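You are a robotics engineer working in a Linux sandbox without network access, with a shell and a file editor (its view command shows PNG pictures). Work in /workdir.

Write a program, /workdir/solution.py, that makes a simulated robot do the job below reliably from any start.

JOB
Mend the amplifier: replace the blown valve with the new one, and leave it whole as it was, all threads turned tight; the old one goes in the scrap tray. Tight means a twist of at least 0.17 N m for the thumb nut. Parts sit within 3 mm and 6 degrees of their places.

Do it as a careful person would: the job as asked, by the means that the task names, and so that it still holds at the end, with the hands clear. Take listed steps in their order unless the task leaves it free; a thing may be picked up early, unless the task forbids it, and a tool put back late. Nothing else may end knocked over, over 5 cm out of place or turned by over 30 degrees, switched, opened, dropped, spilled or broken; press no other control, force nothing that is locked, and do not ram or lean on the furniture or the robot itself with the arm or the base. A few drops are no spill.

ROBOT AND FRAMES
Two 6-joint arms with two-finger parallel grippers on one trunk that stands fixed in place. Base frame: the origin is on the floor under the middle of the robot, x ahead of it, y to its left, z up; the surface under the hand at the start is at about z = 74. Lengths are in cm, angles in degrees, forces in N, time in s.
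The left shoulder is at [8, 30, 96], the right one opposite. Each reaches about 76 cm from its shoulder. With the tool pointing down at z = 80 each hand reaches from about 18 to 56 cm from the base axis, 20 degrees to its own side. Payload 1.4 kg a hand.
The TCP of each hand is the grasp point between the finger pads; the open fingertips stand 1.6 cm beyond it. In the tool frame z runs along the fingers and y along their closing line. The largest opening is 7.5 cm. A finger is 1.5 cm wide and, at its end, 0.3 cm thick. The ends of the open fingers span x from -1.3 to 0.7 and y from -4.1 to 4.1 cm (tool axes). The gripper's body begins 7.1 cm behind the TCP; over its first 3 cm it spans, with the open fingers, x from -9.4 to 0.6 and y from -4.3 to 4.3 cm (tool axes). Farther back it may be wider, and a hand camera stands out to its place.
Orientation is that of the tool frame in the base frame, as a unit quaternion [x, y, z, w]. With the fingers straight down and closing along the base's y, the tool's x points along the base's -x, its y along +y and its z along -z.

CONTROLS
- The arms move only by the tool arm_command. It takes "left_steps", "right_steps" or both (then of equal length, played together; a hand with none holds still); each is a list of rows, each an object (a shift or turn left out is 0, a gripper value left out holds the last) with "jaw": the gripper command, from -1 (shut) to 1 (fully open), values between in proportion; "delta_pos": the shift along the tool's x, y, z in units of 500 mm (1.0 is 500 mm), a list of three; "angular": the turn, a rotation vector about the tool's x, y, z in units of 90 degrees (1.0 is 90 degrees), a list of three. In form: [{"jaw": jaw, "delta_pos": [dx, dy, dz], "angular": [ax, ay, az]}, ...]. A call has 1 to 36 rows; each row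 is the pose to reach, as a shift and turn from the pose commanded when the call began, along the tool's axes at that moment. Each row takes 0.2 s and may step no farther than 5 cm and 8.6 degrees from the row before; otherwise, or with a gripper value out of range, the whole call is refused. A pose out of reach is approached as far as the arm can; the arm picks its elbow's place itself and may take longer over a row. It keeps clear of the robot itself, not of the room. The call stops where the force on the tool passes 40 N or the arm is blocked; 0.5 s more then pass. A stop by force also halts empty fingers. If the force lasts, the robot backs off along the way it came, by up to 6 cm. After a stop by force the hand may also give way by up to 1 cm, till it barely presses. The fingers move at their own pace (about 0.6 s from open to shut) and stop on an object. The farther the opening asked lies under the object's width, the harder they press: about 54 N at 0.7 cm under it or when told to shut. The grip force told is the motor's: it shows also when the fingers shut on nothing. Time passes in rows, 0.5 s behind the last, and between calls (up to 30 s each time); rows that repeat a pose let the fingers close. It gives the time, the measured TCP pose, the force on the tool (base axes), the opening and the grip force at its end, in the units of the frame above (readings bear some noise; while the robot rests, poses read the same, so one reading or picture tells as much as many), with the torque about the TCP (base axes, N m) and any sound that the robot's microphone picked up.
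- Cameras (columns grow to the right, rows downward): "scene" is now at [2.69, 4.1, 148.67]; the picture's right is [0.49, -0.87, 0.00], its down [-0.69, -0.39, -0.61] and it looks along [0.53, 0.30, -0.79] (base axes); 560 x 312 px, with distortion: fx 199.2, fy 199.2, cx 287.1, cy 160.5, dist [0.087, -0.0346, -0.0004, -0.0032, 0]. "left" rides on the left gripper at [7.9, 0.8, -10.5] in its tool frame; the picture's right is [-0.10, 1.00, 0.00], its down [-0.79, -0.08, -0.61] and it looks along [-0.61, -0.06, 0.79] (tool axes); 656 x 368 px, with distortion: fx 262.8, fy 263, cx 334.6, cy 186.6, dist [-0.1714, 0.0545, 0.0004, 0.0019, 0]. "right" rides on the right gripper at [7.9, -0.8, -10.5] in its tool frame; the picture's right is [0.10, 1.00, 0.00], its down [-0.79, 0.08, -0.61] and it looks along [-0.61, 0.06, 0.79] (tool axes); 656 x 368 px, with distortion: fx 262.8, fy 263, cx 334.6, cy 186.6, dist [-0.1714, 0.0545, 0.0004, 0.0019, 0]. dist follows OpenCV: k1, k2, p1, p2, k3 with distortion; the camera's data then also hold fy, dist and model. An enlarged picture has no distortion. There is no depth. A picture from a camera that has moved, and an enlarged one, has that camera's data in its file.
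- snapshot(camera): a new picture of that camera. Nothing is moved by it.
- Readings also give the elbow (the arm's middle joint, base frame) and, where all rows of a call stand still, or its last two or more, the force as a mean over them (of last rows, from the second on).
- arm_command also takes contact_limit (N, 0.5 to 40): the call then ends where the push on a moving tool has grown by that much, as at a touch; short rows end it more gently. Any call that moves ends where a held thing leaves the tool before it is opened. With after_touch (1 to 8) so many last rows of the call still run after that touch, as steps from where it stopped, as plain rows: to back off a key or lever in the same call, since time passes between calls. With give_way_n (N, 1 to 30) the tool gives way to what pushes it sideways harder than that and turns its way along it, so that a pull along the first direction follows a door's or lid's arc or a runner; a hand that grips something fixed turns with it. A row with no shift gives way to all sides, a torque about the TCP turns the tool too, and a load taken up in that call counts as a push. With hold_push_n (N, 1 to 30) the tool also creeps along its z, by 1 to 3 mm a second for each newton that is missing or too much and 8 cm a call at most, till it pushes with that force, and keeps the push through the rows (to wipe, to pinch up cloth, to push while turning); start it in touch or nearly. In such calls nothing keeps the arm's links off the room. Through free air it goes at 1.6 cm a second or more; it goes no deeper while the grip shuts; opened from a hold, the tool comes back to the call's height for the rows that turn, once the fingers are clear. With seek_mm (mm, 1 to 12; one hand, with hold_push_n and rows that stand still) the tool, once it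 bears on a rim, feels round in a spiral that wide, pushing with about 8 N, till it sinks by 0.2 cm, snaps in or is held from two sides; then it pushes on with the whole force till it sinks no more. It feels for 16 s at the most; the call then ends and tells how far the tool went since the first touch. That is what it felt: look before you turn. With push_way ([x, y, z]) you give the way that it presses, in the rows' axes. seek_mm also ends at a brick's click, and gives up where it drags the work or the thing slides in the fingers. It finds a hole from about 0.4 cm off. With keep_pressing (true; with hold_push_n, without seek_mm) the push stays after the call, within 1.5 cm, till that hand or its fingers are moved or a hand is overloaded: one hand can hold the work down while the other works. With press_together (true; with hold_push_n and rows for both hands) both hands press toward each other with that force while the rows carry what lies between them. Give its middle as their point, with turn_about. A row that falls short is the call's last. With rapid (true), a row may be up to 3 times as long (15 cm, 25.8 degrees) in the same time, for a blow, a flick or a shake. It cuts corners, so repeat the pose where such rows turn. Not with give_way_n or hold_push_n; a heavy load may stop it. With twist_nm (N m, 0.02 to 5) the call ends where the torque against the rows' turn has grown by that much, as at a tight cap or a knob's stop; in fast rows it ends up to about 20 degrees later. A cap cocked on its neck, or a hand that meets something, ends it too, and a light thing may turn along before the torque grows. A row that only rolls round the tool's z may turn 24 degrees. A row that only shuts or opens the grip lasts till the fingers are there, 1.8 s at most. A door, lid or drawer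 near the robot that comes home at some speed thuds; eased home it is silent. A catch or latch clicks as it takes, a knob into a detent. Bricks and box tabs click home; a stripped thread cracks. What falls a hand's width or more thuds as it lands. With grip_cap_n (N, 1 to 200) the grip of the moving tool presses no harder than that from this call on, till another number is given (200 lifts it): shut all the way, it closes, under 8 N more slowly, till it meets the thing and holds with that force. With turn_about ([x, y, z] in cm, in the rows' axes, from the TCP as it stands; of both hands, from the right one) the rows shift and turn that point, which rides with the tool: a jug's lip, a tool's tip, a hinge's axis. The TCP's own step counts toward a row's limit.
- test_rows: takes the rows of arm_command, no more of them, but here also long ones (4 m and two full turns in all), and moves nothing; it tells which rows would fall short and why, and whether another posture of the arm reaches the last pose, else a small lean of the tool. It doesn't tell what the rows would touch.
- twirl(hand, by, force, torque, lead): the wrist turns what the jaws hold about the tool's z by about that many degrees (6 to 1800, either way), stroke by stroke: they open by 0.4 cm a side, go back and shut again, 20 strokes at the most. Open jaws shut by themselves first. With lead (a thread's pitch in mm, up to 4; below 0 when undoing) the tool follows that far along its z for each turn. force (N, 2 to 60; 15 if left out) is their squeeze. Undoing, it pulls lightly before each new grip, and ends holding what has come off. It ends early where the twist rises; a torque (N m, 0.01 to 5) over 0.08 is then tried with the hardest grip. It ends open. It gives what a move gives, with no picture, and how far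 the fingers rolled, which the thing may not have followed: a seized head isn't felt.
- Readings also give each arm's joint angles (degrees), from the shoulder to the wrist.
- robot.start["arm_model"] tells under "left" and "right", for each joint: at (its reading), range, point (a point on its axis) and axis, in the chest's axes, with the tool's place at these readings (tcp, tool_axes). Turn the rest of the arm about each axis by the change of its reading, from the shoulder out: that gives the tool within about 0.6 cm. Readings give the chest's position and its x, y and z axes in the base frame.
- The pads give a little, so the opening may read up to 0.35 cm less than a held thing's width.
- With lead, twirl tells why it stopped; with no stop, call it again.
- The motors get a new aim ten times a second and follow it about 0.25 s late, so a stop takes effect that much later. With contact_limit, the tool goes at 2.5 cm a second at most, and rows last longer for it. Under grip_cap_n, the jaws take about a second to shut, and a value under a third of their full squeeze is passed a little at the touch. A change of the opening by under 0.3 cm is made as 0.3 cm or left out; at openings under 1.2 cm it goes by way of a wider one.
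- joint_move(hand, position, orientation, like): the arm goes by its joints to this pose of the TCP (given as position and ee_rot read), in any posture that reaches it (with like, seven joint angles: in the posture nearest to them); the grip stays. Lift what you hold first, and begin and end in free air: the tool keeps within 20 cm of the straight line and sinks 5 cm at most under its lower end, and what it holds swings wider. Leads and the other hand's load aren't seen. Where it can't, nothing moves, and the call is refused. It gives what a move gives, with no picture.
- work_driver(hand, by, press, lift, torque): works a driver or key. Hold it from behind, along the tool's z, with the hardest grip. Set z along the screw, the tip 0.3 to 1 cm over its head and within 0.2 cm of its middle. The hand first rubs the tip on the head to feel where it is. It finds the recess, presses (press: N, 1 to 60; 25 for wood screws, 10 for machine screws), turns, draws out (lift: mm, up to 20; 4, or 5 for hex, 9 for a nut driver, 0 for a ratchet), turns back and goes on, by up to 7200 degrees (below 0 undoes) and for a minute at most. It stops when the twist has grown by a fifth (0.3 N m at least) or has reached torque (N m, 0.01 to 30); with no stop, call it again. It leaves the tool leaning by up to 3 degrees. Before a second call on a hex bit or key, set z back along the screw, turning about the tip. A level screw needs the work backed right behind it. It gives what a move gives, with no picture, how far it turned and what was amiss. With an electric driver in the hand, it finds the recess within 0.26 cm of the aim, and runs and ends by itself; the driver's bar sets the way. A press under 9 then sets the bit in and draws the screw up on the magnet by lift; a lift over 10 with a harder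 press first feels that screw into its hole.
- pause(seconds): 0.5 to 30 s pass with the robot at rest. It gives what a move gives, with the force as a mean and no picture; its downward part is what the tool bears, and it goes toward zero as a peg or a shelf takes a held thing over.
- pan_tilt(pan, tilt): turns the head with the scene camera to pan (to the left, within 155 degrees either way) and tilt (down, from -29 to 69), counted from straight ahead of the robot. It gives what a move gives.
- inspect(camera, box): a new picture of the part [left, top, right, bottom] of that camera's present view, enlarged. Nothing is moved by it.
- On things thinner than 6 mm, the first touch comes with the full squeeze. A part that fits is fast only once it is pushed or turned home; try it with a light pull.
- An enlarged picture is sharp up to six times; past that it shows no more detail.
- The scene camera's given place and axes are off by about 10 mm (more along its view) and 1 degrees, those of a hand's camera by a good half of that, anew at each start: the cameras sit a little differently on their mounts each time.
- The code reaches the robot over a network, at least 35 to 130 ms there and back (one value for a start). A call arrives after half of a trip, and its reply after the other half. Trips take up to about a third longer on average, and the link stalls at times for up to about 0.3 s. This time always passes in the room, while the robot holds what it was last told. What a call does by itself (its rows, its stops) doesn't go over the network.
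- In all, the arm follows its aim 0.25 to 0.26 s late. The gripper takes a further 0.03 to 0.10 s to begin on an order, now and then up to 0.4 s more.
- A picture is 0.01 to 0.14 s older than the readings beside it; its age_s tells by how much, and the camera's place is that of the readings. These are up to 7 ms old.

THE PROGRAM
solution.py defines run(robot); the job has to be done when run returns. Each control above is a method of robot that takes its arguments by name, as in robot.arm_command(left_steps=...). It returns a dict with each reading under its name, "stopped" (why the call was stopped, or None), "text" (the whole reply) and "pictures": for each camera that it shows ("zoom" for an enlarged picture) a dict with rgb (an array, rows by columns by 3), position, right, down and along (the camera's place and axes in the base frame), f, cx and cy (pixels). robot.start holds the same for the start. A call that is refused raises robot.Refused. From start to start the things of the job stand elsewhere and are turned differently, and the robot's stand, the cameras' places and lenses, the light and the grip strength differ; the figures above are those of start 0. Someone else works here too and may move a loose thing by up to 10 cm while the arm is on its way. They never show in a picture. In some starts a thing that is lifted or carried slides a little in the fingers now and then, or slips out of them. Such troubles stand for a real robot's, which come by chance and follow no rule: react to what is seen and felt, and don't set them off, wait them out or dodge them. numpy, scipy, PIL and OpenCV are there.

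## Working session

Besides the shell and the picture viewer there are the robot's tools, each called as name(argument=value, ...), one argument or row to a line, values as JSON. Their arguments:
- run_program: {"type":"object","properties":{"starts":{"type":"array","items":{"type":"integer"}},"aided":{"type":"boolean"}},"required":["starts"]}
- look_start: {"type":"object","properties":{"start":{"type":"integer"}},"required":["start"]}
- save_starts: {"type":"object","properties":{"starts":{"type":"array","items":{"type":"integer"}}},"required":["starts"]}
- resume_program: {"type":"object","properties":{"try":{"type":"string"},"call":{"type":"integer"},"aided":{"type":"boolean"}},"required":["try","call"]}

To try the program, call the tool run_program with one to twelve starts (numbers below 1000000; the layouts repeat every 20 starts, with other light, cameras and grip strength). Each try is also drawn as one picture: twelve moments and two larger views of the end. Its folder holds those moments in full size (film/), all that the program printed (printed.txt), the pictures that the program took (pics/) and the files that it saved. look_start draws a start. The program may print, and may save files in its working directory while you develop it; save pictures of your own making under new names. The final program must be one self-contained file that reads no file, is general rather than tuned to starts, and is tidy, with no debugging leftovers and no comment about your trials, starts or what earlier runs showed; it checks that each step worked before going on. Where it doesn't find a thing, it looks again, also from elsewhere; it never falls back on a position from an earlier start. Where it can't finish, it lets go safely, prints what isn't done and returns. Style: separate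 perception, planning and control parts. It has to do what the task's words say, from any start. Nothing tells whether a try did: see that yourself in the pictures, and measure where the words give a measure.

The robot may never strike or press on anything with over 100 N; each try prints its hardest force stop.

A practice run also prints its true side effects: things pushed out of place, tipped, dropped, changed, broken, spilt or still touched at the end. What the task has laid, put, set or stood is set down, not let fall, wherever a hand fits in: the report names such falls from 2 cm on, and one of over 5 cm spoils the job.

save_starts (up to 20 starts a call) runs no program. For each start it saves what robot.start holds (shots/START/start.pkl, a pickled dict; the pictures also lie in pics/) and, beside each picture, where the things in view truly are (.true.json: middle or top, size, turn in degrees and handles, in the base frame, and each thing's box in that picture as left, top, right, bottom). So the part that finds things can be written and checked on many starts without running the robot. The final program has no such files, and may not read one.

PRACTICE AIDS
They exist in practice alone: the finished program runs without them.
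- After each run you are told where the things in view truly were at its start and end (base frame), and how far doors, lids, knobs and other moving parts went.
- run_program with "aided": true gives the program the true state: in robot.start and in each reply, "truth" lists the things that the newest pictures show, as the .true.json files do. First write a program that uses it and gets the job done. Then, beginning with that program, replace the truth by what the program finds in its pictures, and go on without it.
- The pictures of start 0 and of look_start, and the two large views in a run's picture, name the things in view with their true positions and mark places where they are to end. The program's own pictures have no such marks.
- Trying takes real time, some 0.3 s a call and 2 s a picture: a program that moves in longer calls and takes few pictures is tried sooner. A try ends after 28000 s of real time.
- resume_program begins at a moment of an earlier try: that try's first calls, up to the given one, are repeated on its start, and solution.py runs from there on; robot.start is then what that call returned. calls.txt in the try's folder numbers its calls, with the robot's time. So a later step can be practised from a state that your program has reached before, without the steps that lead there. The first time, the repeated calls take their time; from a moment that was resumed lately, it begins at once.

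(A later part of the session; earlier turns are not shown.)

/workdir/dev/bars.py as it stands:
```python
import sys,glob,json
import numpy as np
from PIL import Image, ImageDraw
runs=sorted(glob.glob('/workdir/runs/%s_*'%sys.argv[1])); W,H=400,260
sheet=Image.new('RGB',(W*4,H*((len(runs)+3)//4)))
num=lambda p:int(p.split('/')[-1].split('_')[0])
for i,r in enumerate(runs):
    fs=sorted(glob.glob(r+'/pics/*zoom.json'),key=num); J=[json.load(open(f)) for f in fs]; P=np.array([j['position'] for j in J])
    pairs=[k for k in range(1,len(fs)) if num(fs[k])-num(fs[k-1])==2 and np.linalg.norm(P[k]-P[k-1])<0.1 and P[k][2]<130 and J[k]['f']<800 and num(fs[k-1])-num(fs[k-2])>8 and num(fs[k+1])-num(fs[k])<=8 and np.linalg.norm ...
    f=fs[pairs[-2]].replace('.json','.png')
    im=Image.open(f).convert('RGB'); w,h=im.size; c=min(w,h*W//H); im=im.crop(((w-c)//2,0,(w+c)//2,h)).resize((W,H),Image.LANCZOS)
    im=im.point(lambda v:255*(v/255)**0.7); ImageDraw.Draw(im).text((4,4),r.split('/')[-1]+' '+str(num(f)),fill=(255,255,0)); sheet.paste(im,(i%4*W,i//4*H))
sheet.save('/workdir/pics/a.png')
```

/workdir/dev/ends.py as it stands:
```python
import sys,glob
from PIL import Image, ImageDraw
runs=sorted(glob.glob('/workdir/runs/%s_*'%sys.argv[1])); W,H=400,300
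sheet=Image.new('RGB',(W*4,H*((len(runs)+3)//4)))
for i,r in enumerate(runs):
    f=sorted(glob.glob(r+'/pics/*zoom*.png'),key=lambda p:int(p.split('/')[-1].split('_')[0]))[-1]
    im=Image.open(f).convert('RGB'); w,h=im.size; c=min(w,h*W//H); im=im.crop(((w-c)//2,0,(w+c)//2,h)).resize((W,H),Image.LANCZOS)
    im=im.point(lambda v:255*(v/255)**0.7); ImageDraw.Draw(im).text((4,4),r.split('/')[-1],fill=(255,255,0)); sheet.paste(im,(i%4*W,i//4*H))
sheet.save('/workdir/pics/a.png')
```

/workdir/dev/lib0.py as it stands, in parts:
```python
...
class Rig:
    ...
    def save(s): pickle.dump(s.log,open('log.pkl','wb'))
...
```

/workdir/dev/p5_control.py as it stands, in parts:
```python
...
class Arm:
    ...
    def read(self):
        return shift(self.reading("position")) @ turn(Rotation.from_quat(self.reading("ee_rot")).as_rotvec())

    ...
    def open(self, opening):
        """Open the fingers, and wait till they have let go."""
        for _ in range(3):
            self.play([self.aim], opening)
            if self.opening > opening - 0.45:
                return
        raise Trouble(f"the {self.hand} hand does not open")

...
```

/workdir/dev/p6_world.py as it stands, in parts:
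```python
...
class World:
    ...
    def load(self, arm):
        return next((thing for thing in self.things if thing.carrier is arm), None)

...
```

```bash
cd /workdir; cat > /tmp/n.py <<'EOF'
import pickle,glob,sys,numpy as np
np.set_printoptions(precision=1,suppress=True,linewidth=200)
for f in sorted(glob.glob('/workdir/runs/*/log.pkl')):
    d=f.rsplit('/',1)[0]
    try: T=open(d+'/trace.txt').read()
    except: continue
    if 'left the tool' not in T or int(d.split('/')[-1][:3])<26: continue
    L=pickle.load(open(f,'rb'))[0]
    for i,(n,k,r) in enumerate(L):
        if n=='arm_command' and 'left the tool' in str(r.get('stopped')):
            h='left' if 'left hand' in r['stopped'] else 'right'
            w=L[i-1][2].get(h+'_width')
            if not w or abs(w-2.35)>0.3: continue
            p=np.array(r[h+'_position'])
            before=[t['centre'] for j in range(max(0,i-15),i) for t in (L[j][2].get('truth') or []) if t['name']=='thumb nut' and 'centre' in t]
            amp=[t['centre'] for j in range(i) for t in (L[j][2].get('truth') or []) if t['name']=='valve amplifier' and 'centre' in t][-1:]
            seq=[]
            for j in range(i,min(len(L),i+40)):
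                for t in L[j][2].get('truth') or []:
                    if t['name']=='thumb nut' and 'centre' in t:
                        c=np.array(t['centre'])
                        if all(np.linalg.norm(c-np.array(b))>1 for b in before[-4:]) and (not seq or np.linalg.norm(c-seq[-1][1])>1): seq.append((round(L[j][2].get('time_s',0)-r['time_s'],1),c))
            print(d.split('/')[-1],i+1,h,'at',p,'amp',np.array(amp),'->',seq[:4])
EOF
OMP_NUM_THREADS=1 python3 /tmp/n.py; grep -n "def spot" -A60 dev/p7_plan.py | head -130
```

```text
026_start40 86 left at [42.7 19.6 97. ] amp [[47.5 13.7 82.6]] -> [(0.0, array([43. , 20. , 91.2])), (24.0, array([42.7, 20.2, 95.1])), (30.0, array([37.7, 30.7, 80. ])), (31.4, array([37.8, 30.7, 76.6]))]
033_start52 572 left at [37.8 30.9 94.2] amp [[47.6 15.2 82.6]] -> [(0.0, array([30. , 24.5, 75.2]))]
033_start52 606 left at [ 46.3   7.3 100. ] amp [[47.6 15.2 82.6]] -> []
033_start52 639 left at [ 46.4   7.5 100. ] amp [[47.5 15.2 82.6]] -> []
033_start52 668 left at [46.3  7.5 99.3] amp [[47.5 15.2 82.6]] -> []
035_start99 174 left at [43.9  3.4 94.1] amp [[46.9 10.2 82.6]] -> [(22.2, array([43.4,  3.2, 93. ])), (23.2, array([43.4,  3.2, 95.3])), (29.7, array([40.4, -6.8, 79.7])), (31.2, array([40.4, -6.8, 76.3]))]
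036_start116 151 left at [45.2 23.4 96.8] amp [[46.9 31.2 82.6]] -> [(0.0, array([44.1, 24.3, 91.2])), (22.9, array([43.5, 23.5, 91.2]))]
038_start122 530 left at [40.1  1.2 86.8] amp [[50.6 18.9 82.6]] -> [(0.0, array([31.1,  1.2, 75.2]))]
040_start136 563 left at [33.8 47.7 77.9] amp [[46.9 31.2 82.6]] -> [(26.8, array([34. , 47. , 76.7])), (27.8, array([34.1, 47. , 78.7])), (31.8, array([40.7, 36.4, 94.3])), (35.0, array([41.1, 36.5, 93.2]))]
046_start204 181 right at [ 44.9 -13.5  97.9] amp [[ 47.  -12.7  82.6]] -> [(0.0, array([ 49.9, -13.5,  80.6]))]
047_start110 191 right at [ 39.4 -29.1  96.3] amp [[ 47.3 -28.7  82.6]] -> [(0.0, array([ 40. , -26. ,  90.6]))]
048_start225 173 left at [42.9  5.3 97.3] amp [[47.5 12.4 82.6]] -> [(0.0, array([45.1,  6.2, 91.2]))]
050_start234 113 left at [45.3 25.6 92.3] amp [[49.1  7.7 82.6]] -> [(0.0, array([ 5.3, 15.5,  5.2]))]
050_start240 182 left at [44.4  5.6 94.8] amp [[47.5 13.7 82.6]] -> [(29.4, array([44.7,  6.6, 93. ])), (30.3, array([44.7,  6.6, 95.7])), (36.9, array([38.6, -4.4, 79.2])), (39.2, array([38.5, -4.2, 76.6]))]
051_start252 541 left at [36.7  5.4 86.6] amp [[47.6 15.2 82.6]] -> [(0.0, array([33.7, -4.7, 70.5])), (1.5, array([-15.6, -31.3,   1.2]))]
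655:    def spot_for(self, part, hold, poses, taken, fetching_arm):
656-        """The cost and the best of some poses on the table for a cover in a hold."""
657-        table, seat = self.world.table, (self.world.chassis.pose @ part.seat)[:3, 3]
658-        space, grasp = Space(self.world, hold.hand, [part], taken), part.handling.grasps[hold.grasp]
659-        footprint = part.balls[part.balls[:, 2] == part.balls[0, 2]]
660-        room = table.lookup(table.free(), apply(poses, footprint[:, :3]), 0).min(1) - footprint[0, 3]
661-        poses, room = poses[room > 0.6], room[room > 0.6]
662-        costs = strain(space.margin(poses @ grasp, HOVER) - 3)
663-        poses, room, costs = (values[np.isfinite(costs)] for values in (poses, room, costs))
664-        centres = apply(poses, footprint[:, :3])
665-        room = np.minimum(room, space.distance(centres).min(1) - footprint[0, 3])
666-        costs += 0.6 * np.maximum(4.5 - room, 0) ** 2 + 0.15 * np.linalg.norm(poses[:, :3, 3] - seat, axis=1)
667-        costs += np.abs(solve_arm(hold.hand, poses @ grasp)[0][:, 5]) / 90
668-        costs += brink(table, poses[:, :3, 3]) if len(part.slopes) > 1 else 0.7 * brink(table, centres).max(1)
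669-        if fetching_arm:
670-            tops = (centres + UP * np.ptp(part.balls[:, 2])).reshape(-1, 3)
671-            costs += 5 * np.clip(7 - fetching_arm.distance(tops).reshape(centres.shape[:2]).min(1), 0, 5)
672-        place = Place(poses[room > 0.6], costs=costs[room > 0.6])
673-        if not len(place.poses):
674-            return np.inf, None
675-        (cost,), (index,) = self.options(space, part, grasp[None], place)
676-        return cost, place.poses[index]
677-
678-    def allot_spots(self):
679-        """Choose a spot on the bare table for each cover that is not lying there yet."""
680-        world, table = self.world, self.world.table
681-        points = table.points[::2, ::2][(table.free() > 2)[::2, ::2]]
682-        points = points[np.linalg.norm(points - world.chassis.pose[:3, 3], axis=1) < 42]
683-        lattice = (shift(points)[:, None] @ turn_z(np.arange(0, 360, 15))).reshape(-1, 4, 4)
684-        fetching_arm, self.spots = self.fetching_arm(), {}
685-        holds = {part: self.holds_for(part) for part in world.covers}
686-        for order in ((world.cage, *world.nuts, world.shield, world.bar),
687-                      (world.cage, world.bar, world.shield, *world.nuts),
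688-                      (world.bar, world.cage, world.shield, *world.nuts)):
689-            spots = {}
690-            for part in order:
691-                taken, lowest = [(pose, other.bulk) for other, pose in spots.items()], np.inf
692-                for hold_cost, hold in holds[part]:
693-                    cost, pose = self.spot_for(part, hold, lattice, taken, fetching_arm)
694-                    if hold_cost + cost < lowest:
695-                        lowest, spots[part] = hold_cost + cost, pose
696-            self.spots = max(self.spots, spots, key=len)
697-            if all(part in spots for part in order if holds[part]):
698-                return
699-
700:    def spot(self, part):
701-        spins = turn_z(np.arange(0, 360, 15) if part.handling.spins else np.zeros(1))
702-        return Place(raised(self.spots[part], 0.4) @ spins) if part in self.spots else None
703-
704-
705-class HoleSearch:
706-    """Where a hole may be, given the tries that have missed it. A part skids a little as it lands."""
707-
708-    def __init__(self, centre, capture):
709-        offsets = np.column_stack(combinations(*[np.linspace(-4.5, 4.5, 25) * capture] * 2))
710-        square = (offsets ** 2).sum(1) / capture ** 2
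711-        self.points, self.capture, self.skid = centre + offsets, capture, np.zeros(2)
712-        self.belief = np.exp(-square / 2.5) + 0.05 * np.exp(-square / 12)
713-
714-    def reached_from(self, starts, skid):
715-        distances = np.min([cdist(starts + part * skid, self.points) for part in np.linspace(0, 1, 7)], axis=0)
716-        return np.exp(-(distances / self.capture) ** 4)
717-
718-    def best(self):
719-        return self.points[np.argmax(self.reached_from(self.points, 0.7 * self.skid) @ self.belief)]
720-
721-    def missed(self, start, end):
722-        self.belief *= 1 - 0.65 * self.reached_from(start[None], end - start)[0]
723-        self.skid = (self.skid + end - start) / 2
```

```bash
cd /workdir; grep -n "def brink" -A14 dev/p*_*.py; grep -n "brink" dev/p*_*.py; grep -n "def route" -A48 dev/p7_plan.py; ls runs/051_start252/film
```

```text
dev/p7_plan.py:117:def brink(table, points):
dev/p7_plan.py-118-    """The cost of leaving a thing near the table's edge."""
dev/p7_plan.py-119-    return 0.08 * np.maximum(12 - table.lookup(table.inland, points, 0), 0) ** 2
dev/p7_plan.py-120-
dev/p7_plan.py-121-
dev/p7_plan.py-122-def clearing(world, thing):
dev/p7_plan.py-123-    """The rise that takes a thing clear of the amplifier."""
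dev/p7_plan.py-124-    if world.fitted(thing):
dev/p7_plan.py-125-        return thing.handling.lift
dev/p7_plan.py-126-    rises = np.arange(HOVER, 15, 0.5)
dev/p7_plan.py-127-    centres = apply(inverse(world.chassis.pose) @ raised(thing.pose, rises), thing.balls[:, :3])
dev/p7_plan.py-128-    room = np.min([solid.distance(centres) for solid in world.shape(world.chassis)], axis=0) - thing.balls[:, 3]
dev/p7_plan.py-129-    return rises[np.argmax(room.min(1) > 0.3)]
dev/p7_plan.py-130-
dev/p7_plan.py-131-
dev/p7_plan.py:117:def brink(table, points):
dev/p7_plan.py:377:        costs = (0.3 * np.maximum(6 + min(bounding_ball(thing.solids)[1], 6) - room, 0) ** 2 + brink(table, points)
dev/p7_plan.py:571:        if away @ out < 50 or space.distance(ahead).min() < 1.8 or brink(space.table, ahead).max() > 4:
dev/p7_plan.py:668:        costs += brink(table, poses[:, :3, 3]) if len(part.slopes) > 1 else 0.7 * brink(table, centres).max(1)
204:    def route(self, start, goal, opening, load, wanted):
205-        """Tool poses from start to goal, closer together where there is less room, or None."""
206-        ends = np.array([start, goal])
207-        joints = solve_arm(self.hand, np.concatenate([ends, self.vias(ends)]))[0]
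208-        weighted = joints * (0.7, 0.7, 0.6, 0.4, 0.3, 0.2)
209-        end_room, legs = self.room_at(joints[:2], opening, load), {}
210-
211-        def leg(a, b):
212-            count = int(np.linalg.norm(weighted[a] - weighted[b])) + 2
213-            postures = np.linspace(joints[a], joints[b], count)
214-            tools, room = arm_frames(self.hand, postures)[-1], self.room_at(postures, opening, load)
215-            needed = (end_room - 0.25 + 0.12 * cdist(tools[:, :3, 3], ends[:, :3, 3])).min(1)
216-            return (tools, room) if (room >= np.minimum(wanted, needed)).all() else None
217-
218-        lengths = cdist(weighted, weighted) + 4
219-        for _ in range(400):
220-            previous = dijkstra(lengths, indices=0, return_predecessors=True)[1]
221-            if previous[1] < 0:
222-                break
223-            nodes = [1]
224-            while nodes[0]:
225-                nodes.insert(0, previous[nodes[0]])
226-            for pair in zip(nodes, nodes[1:]):
227-                legs[pair] = legs.get(pair) or leg(*pair)
228-                if legs[pair] is None:
229-                    lengths[pair] = lengths[pair[::-1]] = np.inf
230-                    break
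231-            else:
232-                return [tool for pair in zip(nodes, nodes[1:]) for tool in paced(*legs[pair])]
233-        return None
234-
235-
236-def paced(tools, room):
237-    """Every so many of a path's poses, so that each makes one row."""
238-    chosen, last = [], tools[0]
239-    for tool, following, space in zip(tools[1:], tools[2:], room[1:]):
240-        distance, angle = gap(last, following)
241-        if distance > np.clip(space, 1.5, 4.6) or angle > 7.8:
242-            chosen.append(tool)
243-            last = tool
244-    return chosen + [tools[-1]]
245-
246-
247-# =============================================================================
248-# Planning: passing a valve from hand to hand
249-# =============================================================================
250-
251-class HandOvers:
252-    """Which grasps of a valve can follow each other, and where."""
--
429:    def route(self, arm, goal, opening, wanted):
430-        if self.calibration.margin(arm.hand, goal) < 0.5:
431-            return None
432-        space, load = self.space_and_load(arm)
433-        routes = (space.route(arm.pose, goal, opening, load, wanted / part) for part in (1, 2, 6))
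434-        return next(filter(None, routes), None)
435-
436-    def way_out(self, arm):
437-        """The nearest pose with some room, straight above or behind the hand."""
438-        space, load = self.space_and_load(arm)
439-        rises = np.arange(0, 15.0, 2)
440-        tools = np.concatenate([raised(arm.pose, rises), arm.pose @ shift(0, 0, -rises[:5])])
441-        room = space.room(tools, arm.opening, load)
442-        worth = np.minimum(room, 2.5) - 0.04 * np.r_[rises, 2 * rises[:5]]
443-        return tools[np.argmax(np.where(self.calibration.margin(arm.hand, tools) > 0.5, worth, -np.inf))]
444-
445-    def opening(self, hand, thing, tool):
446-        """How far to open a hand for a grasp: wider than needed where there is room."""
447-        space, needed = Space(self.world, hand, [thing]), thing.handling.opening
448-        tools = np.array([backed_off(tool, back) for back in (0, 1.5, 3)])
449-        return next((needed + more for more in (1.0, 0.5) if space.room(tools, needed + more).min() > 0.8), needed)
450-
451-    def pressing(self, part):
452-        """The hold, and the part's pose for it, that suit a firm push best."""
453-        place, grasps = self.whereabouts(part), part.handling.grasps
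454-        place.lift = HOVER + 1
455-        costs, poses = np.hstack([self.options(Space(self.world, hand, [part]), part, grasps, place) for hand in HANDS])
456-        best = costs.argmin()
457-        if not np.isfinite(costs[best]):
458-            return None
459-        return Hold(HANDS[best // len(grasps)], best % len(grasps)), place.poses[int(poses[best])]
460-
461-    def viewpoints(self, hand, target, distances, room, count):
462-        """Tool poses, as unlike each other as may be, whose camera looks down at a point."""
463-        heading, tilt, distance = combinations(np.arange(0, 360, 15), np.arange(-24, 46, 7), distances)
464-        attitudes = tool_pose((0, 0, 0), heading, tilt)
465-        cameras = attitudes @ CAMERA_MOUNT[hand]
466-        tools = shift(target - cameras[:, :3, 3] - distance[:, None] * cameras[:, :3, 2]) @ attitudes
467-        costs = strain(self.calibration.margin(hand, tools) - 4) + 0.25 * distance + 6 * cameras[:, 2, 2]
468-        usable = np.isfinite(costs)
469-        usable[usable] = Space(self.world, hand).room(tools[usable], 7.5) > room
470-        tools, costs, chosen = tools[usable], costs[usable], []
471-        joints, novelty = solve_arm(hand, tools)[0], np.full(len(tools), 90.0)
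472-        for _ in range(min(count, len(tools))):
473-            chosen.append(np.argmin(costs - 0.08 * novelty))
474-            novelty = np.minimum(novelty, np.linalg.norm(joints - joints[chosen[-1]], axis=1))
475-        return tools[chosen]
476-
477-    def seat(self, part, steepest=41.0):
00_0s.png
01_100s.png
02_198s.png
03_477s.png
04_780s.png
05_864s.png
06_948s.png
07_1010s.png
08_1036s.png
09_1117s.png
10_1122s.png
11_1201s.png
```

View /workdir/runs/052_start1012/film.png

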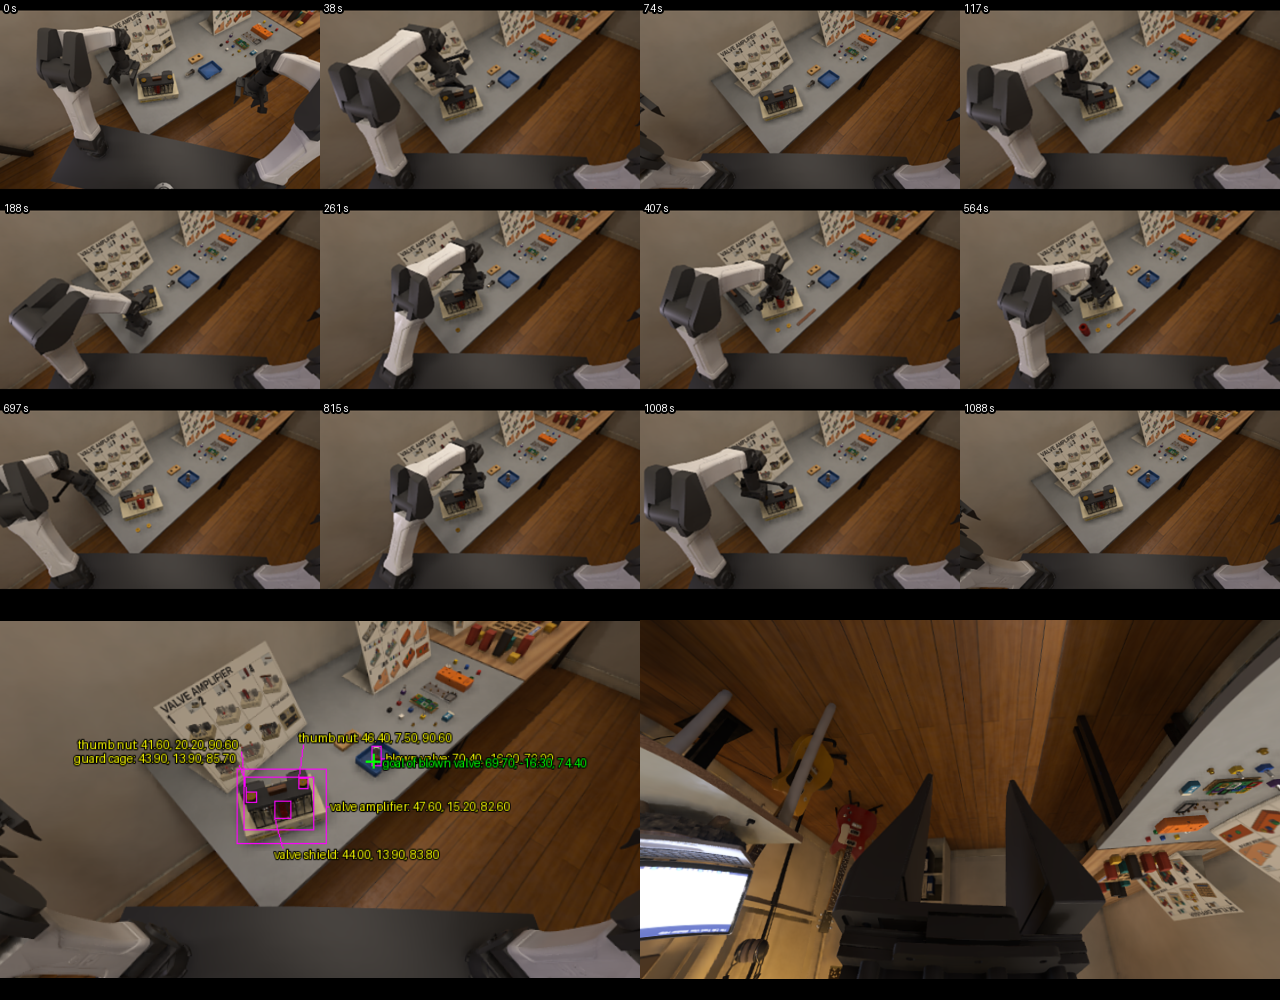

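run_program(
  starts=[1024,1025,1026,1027,1028,1029,1030,1031],
)

```text
start 1024: the program ran to its end; ended at 1203 s after 812 calls; force stops 0; side effects: none; picture: runs/053_start1024/film.png
truly, at the start (base frame, cm): valve amplifier middle [47.0, -12.7, 82.6], turned -173.0 degrees; guard cage middle [46.6, -9.0, 85.7], turned -173.0 degrees; new valve middle [42.4, -36.1, 75.6], turned -168.0 degrees; valve shield middle [46.6, -9.0, 83.8], turned -173.0 degrees; thumb nut middle [53.4, -8.2, 90.6], turned -173.0 degrees; thumb nut middle [39.8, -9.7, 90.6], turned -173.0 degrees; scrap tray top [22.6, -30.8, 74.4], turned 45.0 degrees; valve stand middle [32.9, -40.2, 74.9], turned -135.0 degrees; scrap tray middle [22.6, -30.8, 75.5], turned -135.0 degrees; leaflet middle [67.1, -39.8, 87.3], turned -142.0 degrees; black jack socket middle [15.2, -57.9, 74.7], turned -135.0 degrees; white jack socket middle [11.2, -53.4, 74.7], turned -135.0 degrees; red potentiometer middle [11.0, -62.2, 75.7], turned -135.0 degrees; blue potentiometer middle [6.7, -57.9, 75.7], turned -135.0 degrees
truly, at the end (base frame, cm): valve amplifier middle [47.0, -12.7, 82.6], turned -173.0 degrees; guard cage middle [46.6, -8.9, 85.7], turned -174.0 degrees; valve shield middle [46.6, -9.0, 83.8], turned -174.0 degrees; thumb nut middle [53.4, -8.2, 90.6], turned -166.0 degrees; thumb nut middle [39.8, -9.7, 90.6], turned -180.0 degrees; blown valve middle [22.4, -31.2, 76.0], turned -19.0 degrees; scrap tray top [22.6, -30.8, 74.4], turned 45.0 degrees; valve stand middle [32.9, -40.2, 74.9], turned -135.0 degrees; foot switch middle [8.3, -69.4, 76.0], turned -135.0 degrees; yellow potentiometer middle [2.5, -53.7, 75.7], turned -135.0 degrees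; circuit board middle [0.7, -61.8, 75.6], turned -135.0 degrees; parts rest middle [0.7, -61.8, 74.6], turned -135.0 degrees; scrap tray middle [22.6, -30.8, 75.5], turned -135.0 degrees; leaflet middle [13.1, -89.5, 87.3], turned -135.0 degrees; pedal base middle [-6.9, -69.4, 75.0], turned -135.0 degrees
The amplifier is mended.

start 1025: the program ran to its end; ended at 1159 s after 797 calls; force stops 0; side effects: none; picture: runs/053_start1025/film.png
truly, at the start (base frame, cm): valve amplifier middle [47.5, 12.4, 82.6], turned -94.0 degrees; guard cage middle [43.7, 12.7, 85.7], turned -94.0 degrees; new valve middle [70.9, 3.0, 75.5], turned 70.0 degrees; valve shield middle [43.7, 12.7, 83.8], turned -94.0 degrees; thumb nut middle [44.2, 19.5, 90.6], turned -94.0 degrees; thumb nut middle [43.2, 5.9, 90.6], turned -94.0 degrees; scrap tray top [64.1, -13.5, 74.4], turned 124.0 degrees; scrap tray middle [64.1, -13.5, 75.5], turned -56.0 degrees; leaflet middle [74.5, 28.3, 87.3], turned -57.0 degrees; valve stand middle [72.1, -6.0, 74.9], turned -45.0 degrees; transistor middle [81.1, -32.0, 74.7], turned -45.0 degrees; transistor middle [81.2, -40.7, 74.7], turned -45.0 degrees
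truly, at the end (base frame, cm): valve amplifier middle [47.5, 12.4, 82.6], turned -94.0 degrees; guard cage middle [43.8, 12.6, 85.7], turned -94.0 degrees; new valve middle [43.7, 12.7, 83.5], turned -129.0 degrees; valve shield middle [43.7, 12.7, 83.8], turned -94.0 degrees; thumb nut middle [44.2, 19.5, 90.6], turned -162.0 degrees; thumb nut middle [43.2, 5.9, 90.6], turned 136.0 degrees; blown valve middle [64.4, -13.3, 75.9], turned 55.0 degrees; scrap tray top [64.1, -13.5, 74.4], turned 124.0 degrees
While scrapping the blown valve: the blown valve does not come out.
While fitting the keeper bar: the keeper bar is not where it was.
The amplifier is mended.

start 1026: the program ran to its end; ended at 1064 s after 700 calls; force stops 0; side effects: none; picture: runs/053_start1026/film.png
truly, at the start (base frame, cm): valve amplifier middle [46.1, 17.4, 82.6], turned -100.0 degrees; guard cage middle [42.4, 18.0, 85.7], turned -100.0 degrees; new valve middle [50.1, -14.4, 75.5], turned 80.0 degrees; valve shield middle [42.4, 18.0, 83.8], turned -100.0 degrees; thumb nut middle [43.5, 24.7, 90.6], turned -100.0 degrees; thumb nut middle [41.2, 11.3, 90.6], turned -100.0 degrees; scrap tray top [43.1, -5.1, 74.4], turned 7.0 degrees; transistor middle [44.7, -40.0, 74.7], turned -90.0 degrees; white jack socket middle [50.7, -39.8, 74.7], turned -90.0 degrees; transistor middle [38.7, -46.2, 74.7], turned -90.0 degrees; yellow potentiometer middle [44.7, -46.2, 75.7], turned -90.0 degrees; blue potentiometer middle [50.7, -46.2, 75.7], turned -90.0 degrees; valve stand middle [56.9, -15.2, 74.9], turned -90.0 degrees; pedal battery middle [37.7, -53.2, 74.8], turned -90.0 degrees; red potentiometer middle [56.7, -46.2, 75.7], turned -90.0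 degrees; circuit board middle [49.2, -53.2, 75.6], turned -90.0 degrees
truly, at the end (base frame, cm): valve amplifier middle [46.1, 17.4, 82.6], turned -100.0 degrees; guard cage middle [42.5, 18.1, 85.7], turned -100.0 degrees; new valve middle [42.4, 18.0, 83.5], turned -101.0 degrees; valve shield middle [42.4, 18.0, 83.8], turned -100.0 degrees; thumb nut middle [43.5, 24.7, 90.6], turned 134.0 degrees; thumb nut middle [41.2, 11.3, 90.6], turned -176.0 degrees; blown valve middle [43.2, -4.9, 76.0], turned 108.0 degrees; scrap tray top [43.1, -5.1, 74.4], turned 7.0 degrees; pedal battery middle [37.7, -53.2, 74.8], turned -90.0 degrees; transistor middle [38.7, -46.2, 74.7], turned -90.0 degrees; yellow potentiometer middle [44.7, -46.2, 75.7], turned -90.0 degrees; circuit board middle [49.2, -53.2, 75.6], turned -90.0 degrees; transistor middle [44.7, -40.0, 74.7], turned -90.0 degrees; parts rest middle [49.2, -53.2, 74.6], turned -90.0 degrees; pedal base middle [49.2, -64.0, 75.0], turned -90.0 degrees; blue potentiometer middle [50.7, -46.2, 75.7], turned -90.0 degrees
The amplifier is mended.

start 1027: the program ran to its end; ended at 1224 s after 812 calls; force stops 0; side effects: none; picture: runs/053_start1027/film.png
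truly, at the start (base frame, cm): valve amplifier middle [52.9, 12.4, 82.6], turned -82.0 degrees; guard cage middle [49.1, 11.9, 85.7], turned -82.0 degrees; new valve middle [61.8, -6.6, 75.6], turned 150.0 degrees; valve shield middle [49.1, 11.9, 83.8], turned -82.0 degrees; thumb nut middle [48.2, 18.7, 90.6], turned -82.0 degrees; thumb nut middle [50.0, 5.2, 90.6], turned -82.0 degrees; scrap tray top [42.2, -19.9, 74.4], turned -72.0 degrees; scrap tray middle [42.2, -19.9, 75.5], turned 108.0 degrees; valve stand middle [56.7, -25.2, 74.9], turned -90.0 degrees; transistor middle [44.7, -50.0, 74.7], turned -90.0 degrees; white jack socket middle [50.7, -49.8, 74.7], turned -90.0 degrees; black jack socket middle [56.7, -50.2, 74.7], turned -90.0 degrees; transistor middle [38.7, -56.2, 74.7], turned -90.0 degrees; yellow potentiometer middle [44.7, -56.2, 75.7], turned -90.0 degrees; blue potentiometer middle [50.7, -56.2, 75.7], turned -90.0 degrees; red potentiometer middle [56.7, -56.2, 75.7], turned -90.0 degrees
truly, at the end (base frame, cm): valve amplifier middle [52.9, 12.4, 82.6], turned -82.0 degrees; guard cage middle [49.1, 11.9, 85.7], turned -82.0 degrees; new valve middle [49.1, 11.9, 83.5], turned -35.0 degrees; valve shield middle [49.1, 11.9, 83.8], turned -82.0 degrees; thumb nut middle [48.2, 18.7, 90.6], turned -33.0 degrees; thumb nut middle [50.0, 5.2, 90.6], turned -4.0 degrees; blown valve middle [42.0, -19.5, 75.9], turned 18.0 degrees; scrap tray top [42.2, -19.9, 74.4], turned -72.0 degrees; transistor middle [38.7, -56.2, 74.7], turned -90.0 degrees; pedal battery middle [37.7, -63.2, 74.8], turned -90.0 degrees; yellow potentiometer middle [44.7, -56.2, 75.7], turned -90.0 degrees; transistor middle [44.7, -50.0, 74.7], turned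 -90.0 degrees; circuit board middle [49.2, -63.2, 75.6], turned -90.0 degrees; blue potentiometer middle [50.7, -56.2, 75.7], turned -90.0 degrees; white jack socket middle [50.7, -49.8, 74.7], turned -90.0 degrees; parts rest middle [49.2, -63.2, 74.6], turned -90.0 degrees
The amplifier is mended.

start 1028: the program ran to its end; ended at 1045 s after 703 calls; force stops 0; side effects: none; picture: runs/053_start1028/film.png
truly, at the start (base frame, cm): valve amplifier middle [48.5, 28.4, 82.6], turned -79.0 degrees; guard cage middle [44.8, 27.7, 85.7], turned -79.0 degrees; new valve middle [62.8, 9.4, 75.6], turned -177.0 degrees; valve shield middle [44.8, 27.7, 83.8], turned -79.0 degrees; thumb nut middle [46.0, 21.0, 90.6], turned -79.0 degrees; scrap tray top [47.7, -5.8, 74.4], turned 90.0 degrees; transistor middle [43.7, -36.2, 74.7], turned -90.0 degrees; transistor middle [49.7, -30.0, 74.7], turned -90.0 degrees; yellow potentiometer middle [49.7, -36.2, 75.7], turned -90.0 degrees; pedal battery middle [42.7, -43.2, 74.8], turned -90.0 degrees; white jack socket middle [55.7, -29.8, 74.7], turned -90.0 degrees; blue potentiometer middle [55.7, -36.2, 75.7], turned -90.0 degrees; circuit board middle [54.2, -43.2, 75.6], turned -90.0 degrees; parts rest middle [54.2, -43.2, 74.6], turned -90.0 degrees; black jack socket middle [61.7, -30.2, 74.7], turned -90.0 degrees; red potentiometer middle [61.7, -36.2, 75.7], turned -90.0 degrees
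truly, at the end (base frame, cm): valve amplifier middle [48.5, 28.4, 82.6], turned -79.0 degrees; guard cage middle [44.9, 27.7, 85.7], turned -79.0 degrees; valve shield middle [44.8, 27.7, 83.8], turned -80.0 degrees; thumb nut middle [43.5, 34.3, 90.6], turned 63.0 degrees; thumb nut middle [46.0, 21.0, 90.6], turned -160.0 degrees; blown valve middle [47.9, -6.0, 76.0], turned -28.0 degrees; scrap tray top [47.7, -5.8, 74.4], turned 90.0 degrees; pedal battery middle [42.7, -43.2, 74.8], turned -90.0 degrees; pedal base middle [54.2, -54.0, 75.0], turned -90.0 degrees; pedal cover middle [54.2, -64.8, 75.5], turned -90.0 degrees; yellow potentiometer middle [49.7, -36.2, 75.7], turned -90.0 degrees; circuit board middle [54.2, -43.2, 75.6], turned -90.0 degrees; parts rest middle [54.2, -43.2, 74.6], turned -90.0 degrees
The amplifier is mended.

start 1029: the program ran to its end; ended at 1137 s after 738 calls; force stops 0; side effects: none; picture: runs/053_start1029/film.png
truly, at the start (base frame, cm): valve amplifier middle [47.7, 10.3, 82.6], turned -74.0 degrees; guard cage middle [44.0, 9.2, 85.7], turned -74.0 degrees; new valve middle [69.3, 15.0, 75.5], turned -141.0 degrees; valve shield middle [44.0, 9.2, 83.8], turned -74.0 degrees; thumb nut middle [42.1, 15.7, 90.6], turned -74.0 degrees; thumb nut middle [45.9, 2.7, 90.6], turned -74.0 degrees; scrap tray top [62.6, -9.3, 74.4], turned 135.0 degrees; scrap tray middle [62.6, -9.3, 75.5], turned -45.0 degrees; leaflet middle [73.8, 31.5, 87.3], turned -43.0 degrees; transistor middle [81.2, -33.6, 74.7], turned -45.0 degrees; transistor middle [81.1, -25.0, 74.7], turned -45.0 degrees
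truly, at the end (base frame, cm): valve amplifier middle [47.7, 10.3, 82.6], turned -74.0 degrees; guard cage middle [43.9, 9.2, 85.7], turned -74.0 degrees; new valve middle [44.0, 9.2, 83.5], turned -149.0 degrees; valve shield middle [44.0, 9.2, 83.8], turned -74.0 degrees; thumb nut middle [42.1, 15.7, 90.6], turned -149.0 degrees; thumb nut middle [45.9, 2.7, 90.6], turned -42.0 degrees; blown valve middle [62.1, -10.1, 76.0], turned 87.0 degrees; scrap tray top [62.6, -9.3, 74.4], turned 135.0 degrees
The amplifier is mended.

start 1030: the program ran to its end; ended at 1132 s after 741 calls; force stops 0; side effects: none; picture: runs/053_start1030/film.png
truly, at the start (base frame, cm): valve amplifier middle [47.3, -28.7, 82.6], turned -149.0 degrees; guard cage middle [45.3, -25.4, 85.7], turned -149.0 degrees; new valve middle [56.4, -40.9, 75.5], turned -44.0 degrees; valve shield middle [45.3, -25.4, 83.8], turned -149.0 degrees; thumb nut middle [51.1, -21.9, 90.6], turned -149.0 degrees; thumb nut middle [39.5, -29.0, 90.6], turned -149.0 degrees; scrap tray top [26.1, -48.4, 74.4], turned 45.0 degrees; scrap tray middle [26.1, -48.4, 75.5], turned -135.0 degrees; valve stand middle [36.4, -57.9, 74.9], turned -135.0 degrees
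truly, at the end (base frame, cm): valve amplifier middle [47.2, -28.7, 82.6], turned -149.0 degrees; guard cage middle [45.2, -25.4, 85.7], turned -149.0 degrees; valve shield middle [45.3, -25.4, 83.8], turned -148.0 degrees; thumb nut middle [51.1, -21.9, 90.6], turned 128.0 degrees; thumb nut middle [39.5, -29.0, 90.6], turned -32.0 degrees; blown valve middle [26.3, -48.2, 76.0], turned 115.0 degrees; scrap tray top [26.1, -48.4, 74.4], turned 45.0 degrees; scrap tray middle [26.1, -48.4, 75.5], turned -135.0 degrees; valve stand middle [36.4, -57.9, 74.9], turned -135.0 degrees; transistor middle [10.4, -67.0, 74.7], turned -135.0 degrees; white jack socket middle [14.7, -71.1, 74.7], turned -135.0 degrees; black jack socket middle [18.8, -75.6, 74.7], turned -135.0 degrees; yellow potentiometer middle [6.0, -71.3, 75.7], turned -135.0 degrees; blue potentiometer middle [10.3, -75.6, 75.7], turned -135.0 degrees; red potentiometer middle [14.5, -79.8, 75.7], turned -135.0 degrees; circuit board middle [4.2, -79.5, 75.6], turned -135.0 degrees
While fitting the new valve: the right arm was stopped (stopped in row 6 (right hand): the held thing left the tool; the commanded pose is now the measured one).
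The amplifier is mended.

start 1031: the program ran to its end; ended at 1081 s after 721 calls; force stops 0; side effects: none; picture: runs/053_start1031/film.png
truly, at the start (base frame, cm): valve amplifier middle [44.9, 8.7, 82.6], turned -73.0 degrees; guard cage middle [41.3, 7.6, 85.7], turned -73.0 degrees; new valve middle [63.6, 16.9, 75.5], turned 119.0 degrees; valve shield middle [41.3, 7.6, 83.8], turned -73.0 degrees; thumb nut middle [39.3, 14.1, 90.6], turned -73.0 degrees; thumb nut middle [43.3, 1.1, 90.6], turned -73.0 degrees; scrap tray top [62.6, -9.3, 74.4], turned 135.0 degrees; scrap tray middle [62.6, -9.3, 75.5], turned -45.0 degrees; leaflet middle [77.7, 32.1, 87.3], turned -50.0 degrees; transistor middle [81.2, -33.6, 74.7], turned -45.0 degrees; transistor middle [81.1, -25.0, 74.7], turned -45.0 degrees
truly, at the end (base frame, cm): valve amplifier middle [44.9, 8.7, 82.6], turned -73.0 degrees; guard cage middle [41.2, 7.6, 85.7], turned -73.0 degrees; new valve middle [41.3, 7.6, 83.5], turned 86.0 degrees; valve shield middle [41.3, 7.6, 83.8], turned -72.0 degrees; thumb nut middle [39.3, 14.1, 90.6], turned 145.0 degrees; thumb nut middle [43.3, 1.1, 90.6], turned -172.0 degrees; blown valve middle [62.5, -9.2, 76.0], turned 84.0 degrees; scrap tray top [62.6, -9.3, 74.4], turned 135.0 degrees
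The amplifier is mended.
```

```bash
cd /workdir; export OMP_NUM_THREADS=1; python3 dev/ends.py 053; cp pics/a.png pics/ends053.png; python3 dev/bars.py 053; cp pics/a.png pics/bars053.png; cmp solution.py runs/053_start1031/solution.py && cmp solution.py runs/052_start1012/solution.py && echo same; sed -n 1,40p solution.py; grep -n -A1 "^# ====" solution.py | grep -v "====" | grep "#"; grep -n "print(" solution.py
```

```text
same
import copy
import itertools
from contextlib import suppress
from dataclasses import dataclass, replace
from functools import cached_property

import cv2
import numpy as np
from scipy import ndimage
from scipy.sparse.csgraph import dijkstra
from scipy.spatial import ConvexHull
from scipy.spatial.distance import cdist
from scipy.spatial.transform import Rotation

# =============================================================================
# Geometry. Lengths are in cm, angles in degrees unless a name says otherwise.
# A pose is a 4 x 4 matrix, or a stack of them; a twist is [shift, rotation vector in radians].
# =============================================================================

UP = np.array([0.0, 0.0, 1.0])


def unit(v):
    v = np.asarray(v, float)
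    return v / np.maximum(np.linalg.norm(v, axis=-1, keepdims=True), 1e-12)


def wrap(angle, period=360.0):
    return (angle + period / 2) % period - period / 2


def bearing(v):
    v = np.asarray(v, float)
    return np.degrees(np.arctan2(v[..., 1], v[..., 0]))


def angle_between(a, b):
    return np.degrees(np.arccos(np.clip((unit(a) * unit(b)).sum(-1), -1, 1)))


16-# Geometry. Lengths are in cm, angles in degrees unless a name says otherwise.
146-# Arm kinematics. Joints: base yaw, shoulder, elbow, wrist pitch, wrist yaw, roll.
206-# Perception: solids, pictures, and fitting the first to the second
643-# Perception: shapes of the parts. The amplifier's frame stands on the table under
780-# Perception: finding things on the table by their colours
947-# Perception: finding a fallen thing at any attitude, from several views
1038-# Perception: what the readings get wrong, learned from pictures of the amplifier
1156-# Perception: the things of the job and where they are
1524-# Planning: grasps
1667-# Planning: room and routes
1768-# Planning: passing a valve from hand to hand
1824-# Planning: shifting a thing that lies badly
1913-# Planning: the moves of the job
2247-# Control: the robot's calls, and moves to true poses
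2441-# Control: moving about and looking
2662-# Control: handling the parts
3008-# Control: turning a thumb nut
3083-# The job
3301:                print(f"While letting go: {trouble}.")
3319:                print(f"While {step.label}: {trouble}.")
3336:    print("Not done: " + "; ".join(undone) + "." if undone else "The amplifier is mended.")
```

View /workdir/pics/ends053.png

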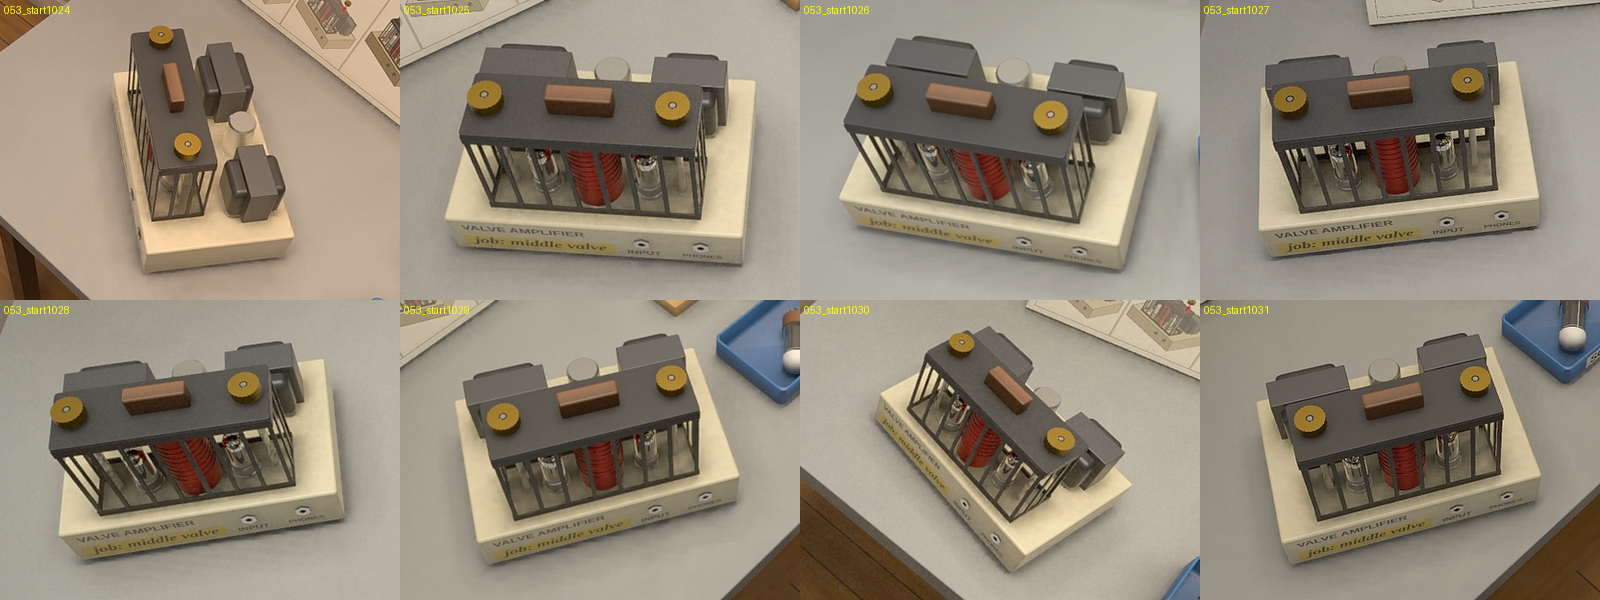

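View /workdir/pics/bars053.png

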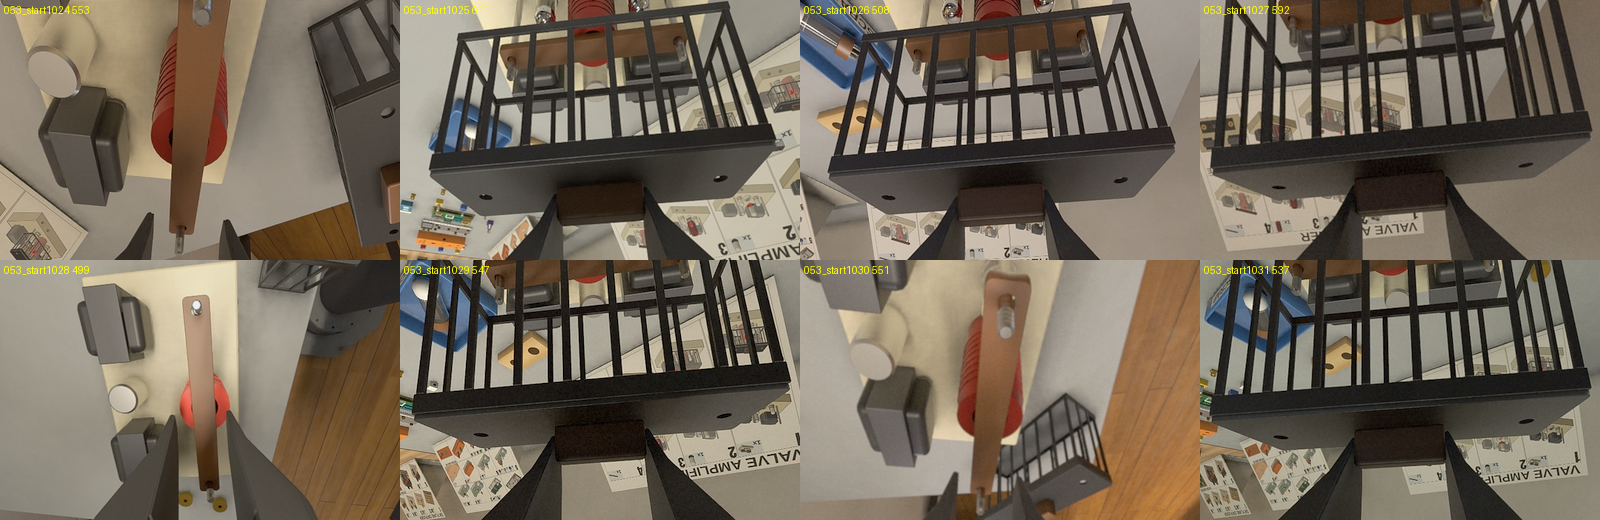

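```bash
cd /workdir; python3 - <<'EOF'
import glob
from PIL import Image, ImageDraw
r='/workdir/runs/053_start1030'
num=lambda p:int(p.split('/')[-1].split('_')[0])
fs=[f for f in sorted(glob.glob(r+'/pics/*zoom.png'),key=num) if 350<=num(f)<=505]
print([num(f) for f in fs])
fs=fs[-36:]
W,H=266,150
sheet=Image.new('RGB',(W*6,H*((len(fs)+5)//6)))
for i,f in enumerate(fs):
    im=Image.open(f).convert('RGB').resize((W,H),Image.LANCZOS).point(lambda v:255*(v/255)**0.8); ImageDraw.Draw(im).text((4,4),str(num(f)),fill=(255,255,0)); sheet.paste(im,(i%6*W,i//6*H))
sheet.save('/workdir/pics/a.png')
EOF
```

```text
[358, 360, 368, 371, 376, 391, 394, 395, 396, 399, 402, 407, 418, 420, 427, 446, 463, 465, 469, 472, 480, 482, 492]
```

View /workdir/pics/a.png

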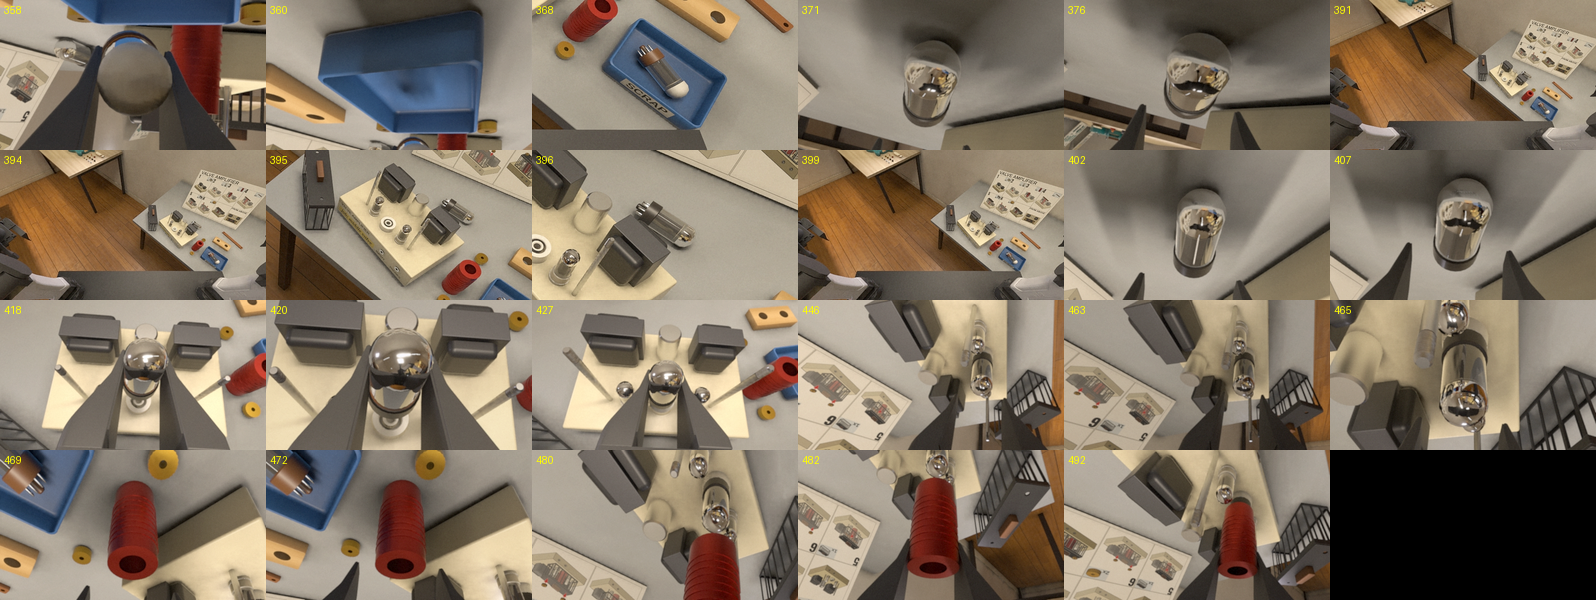

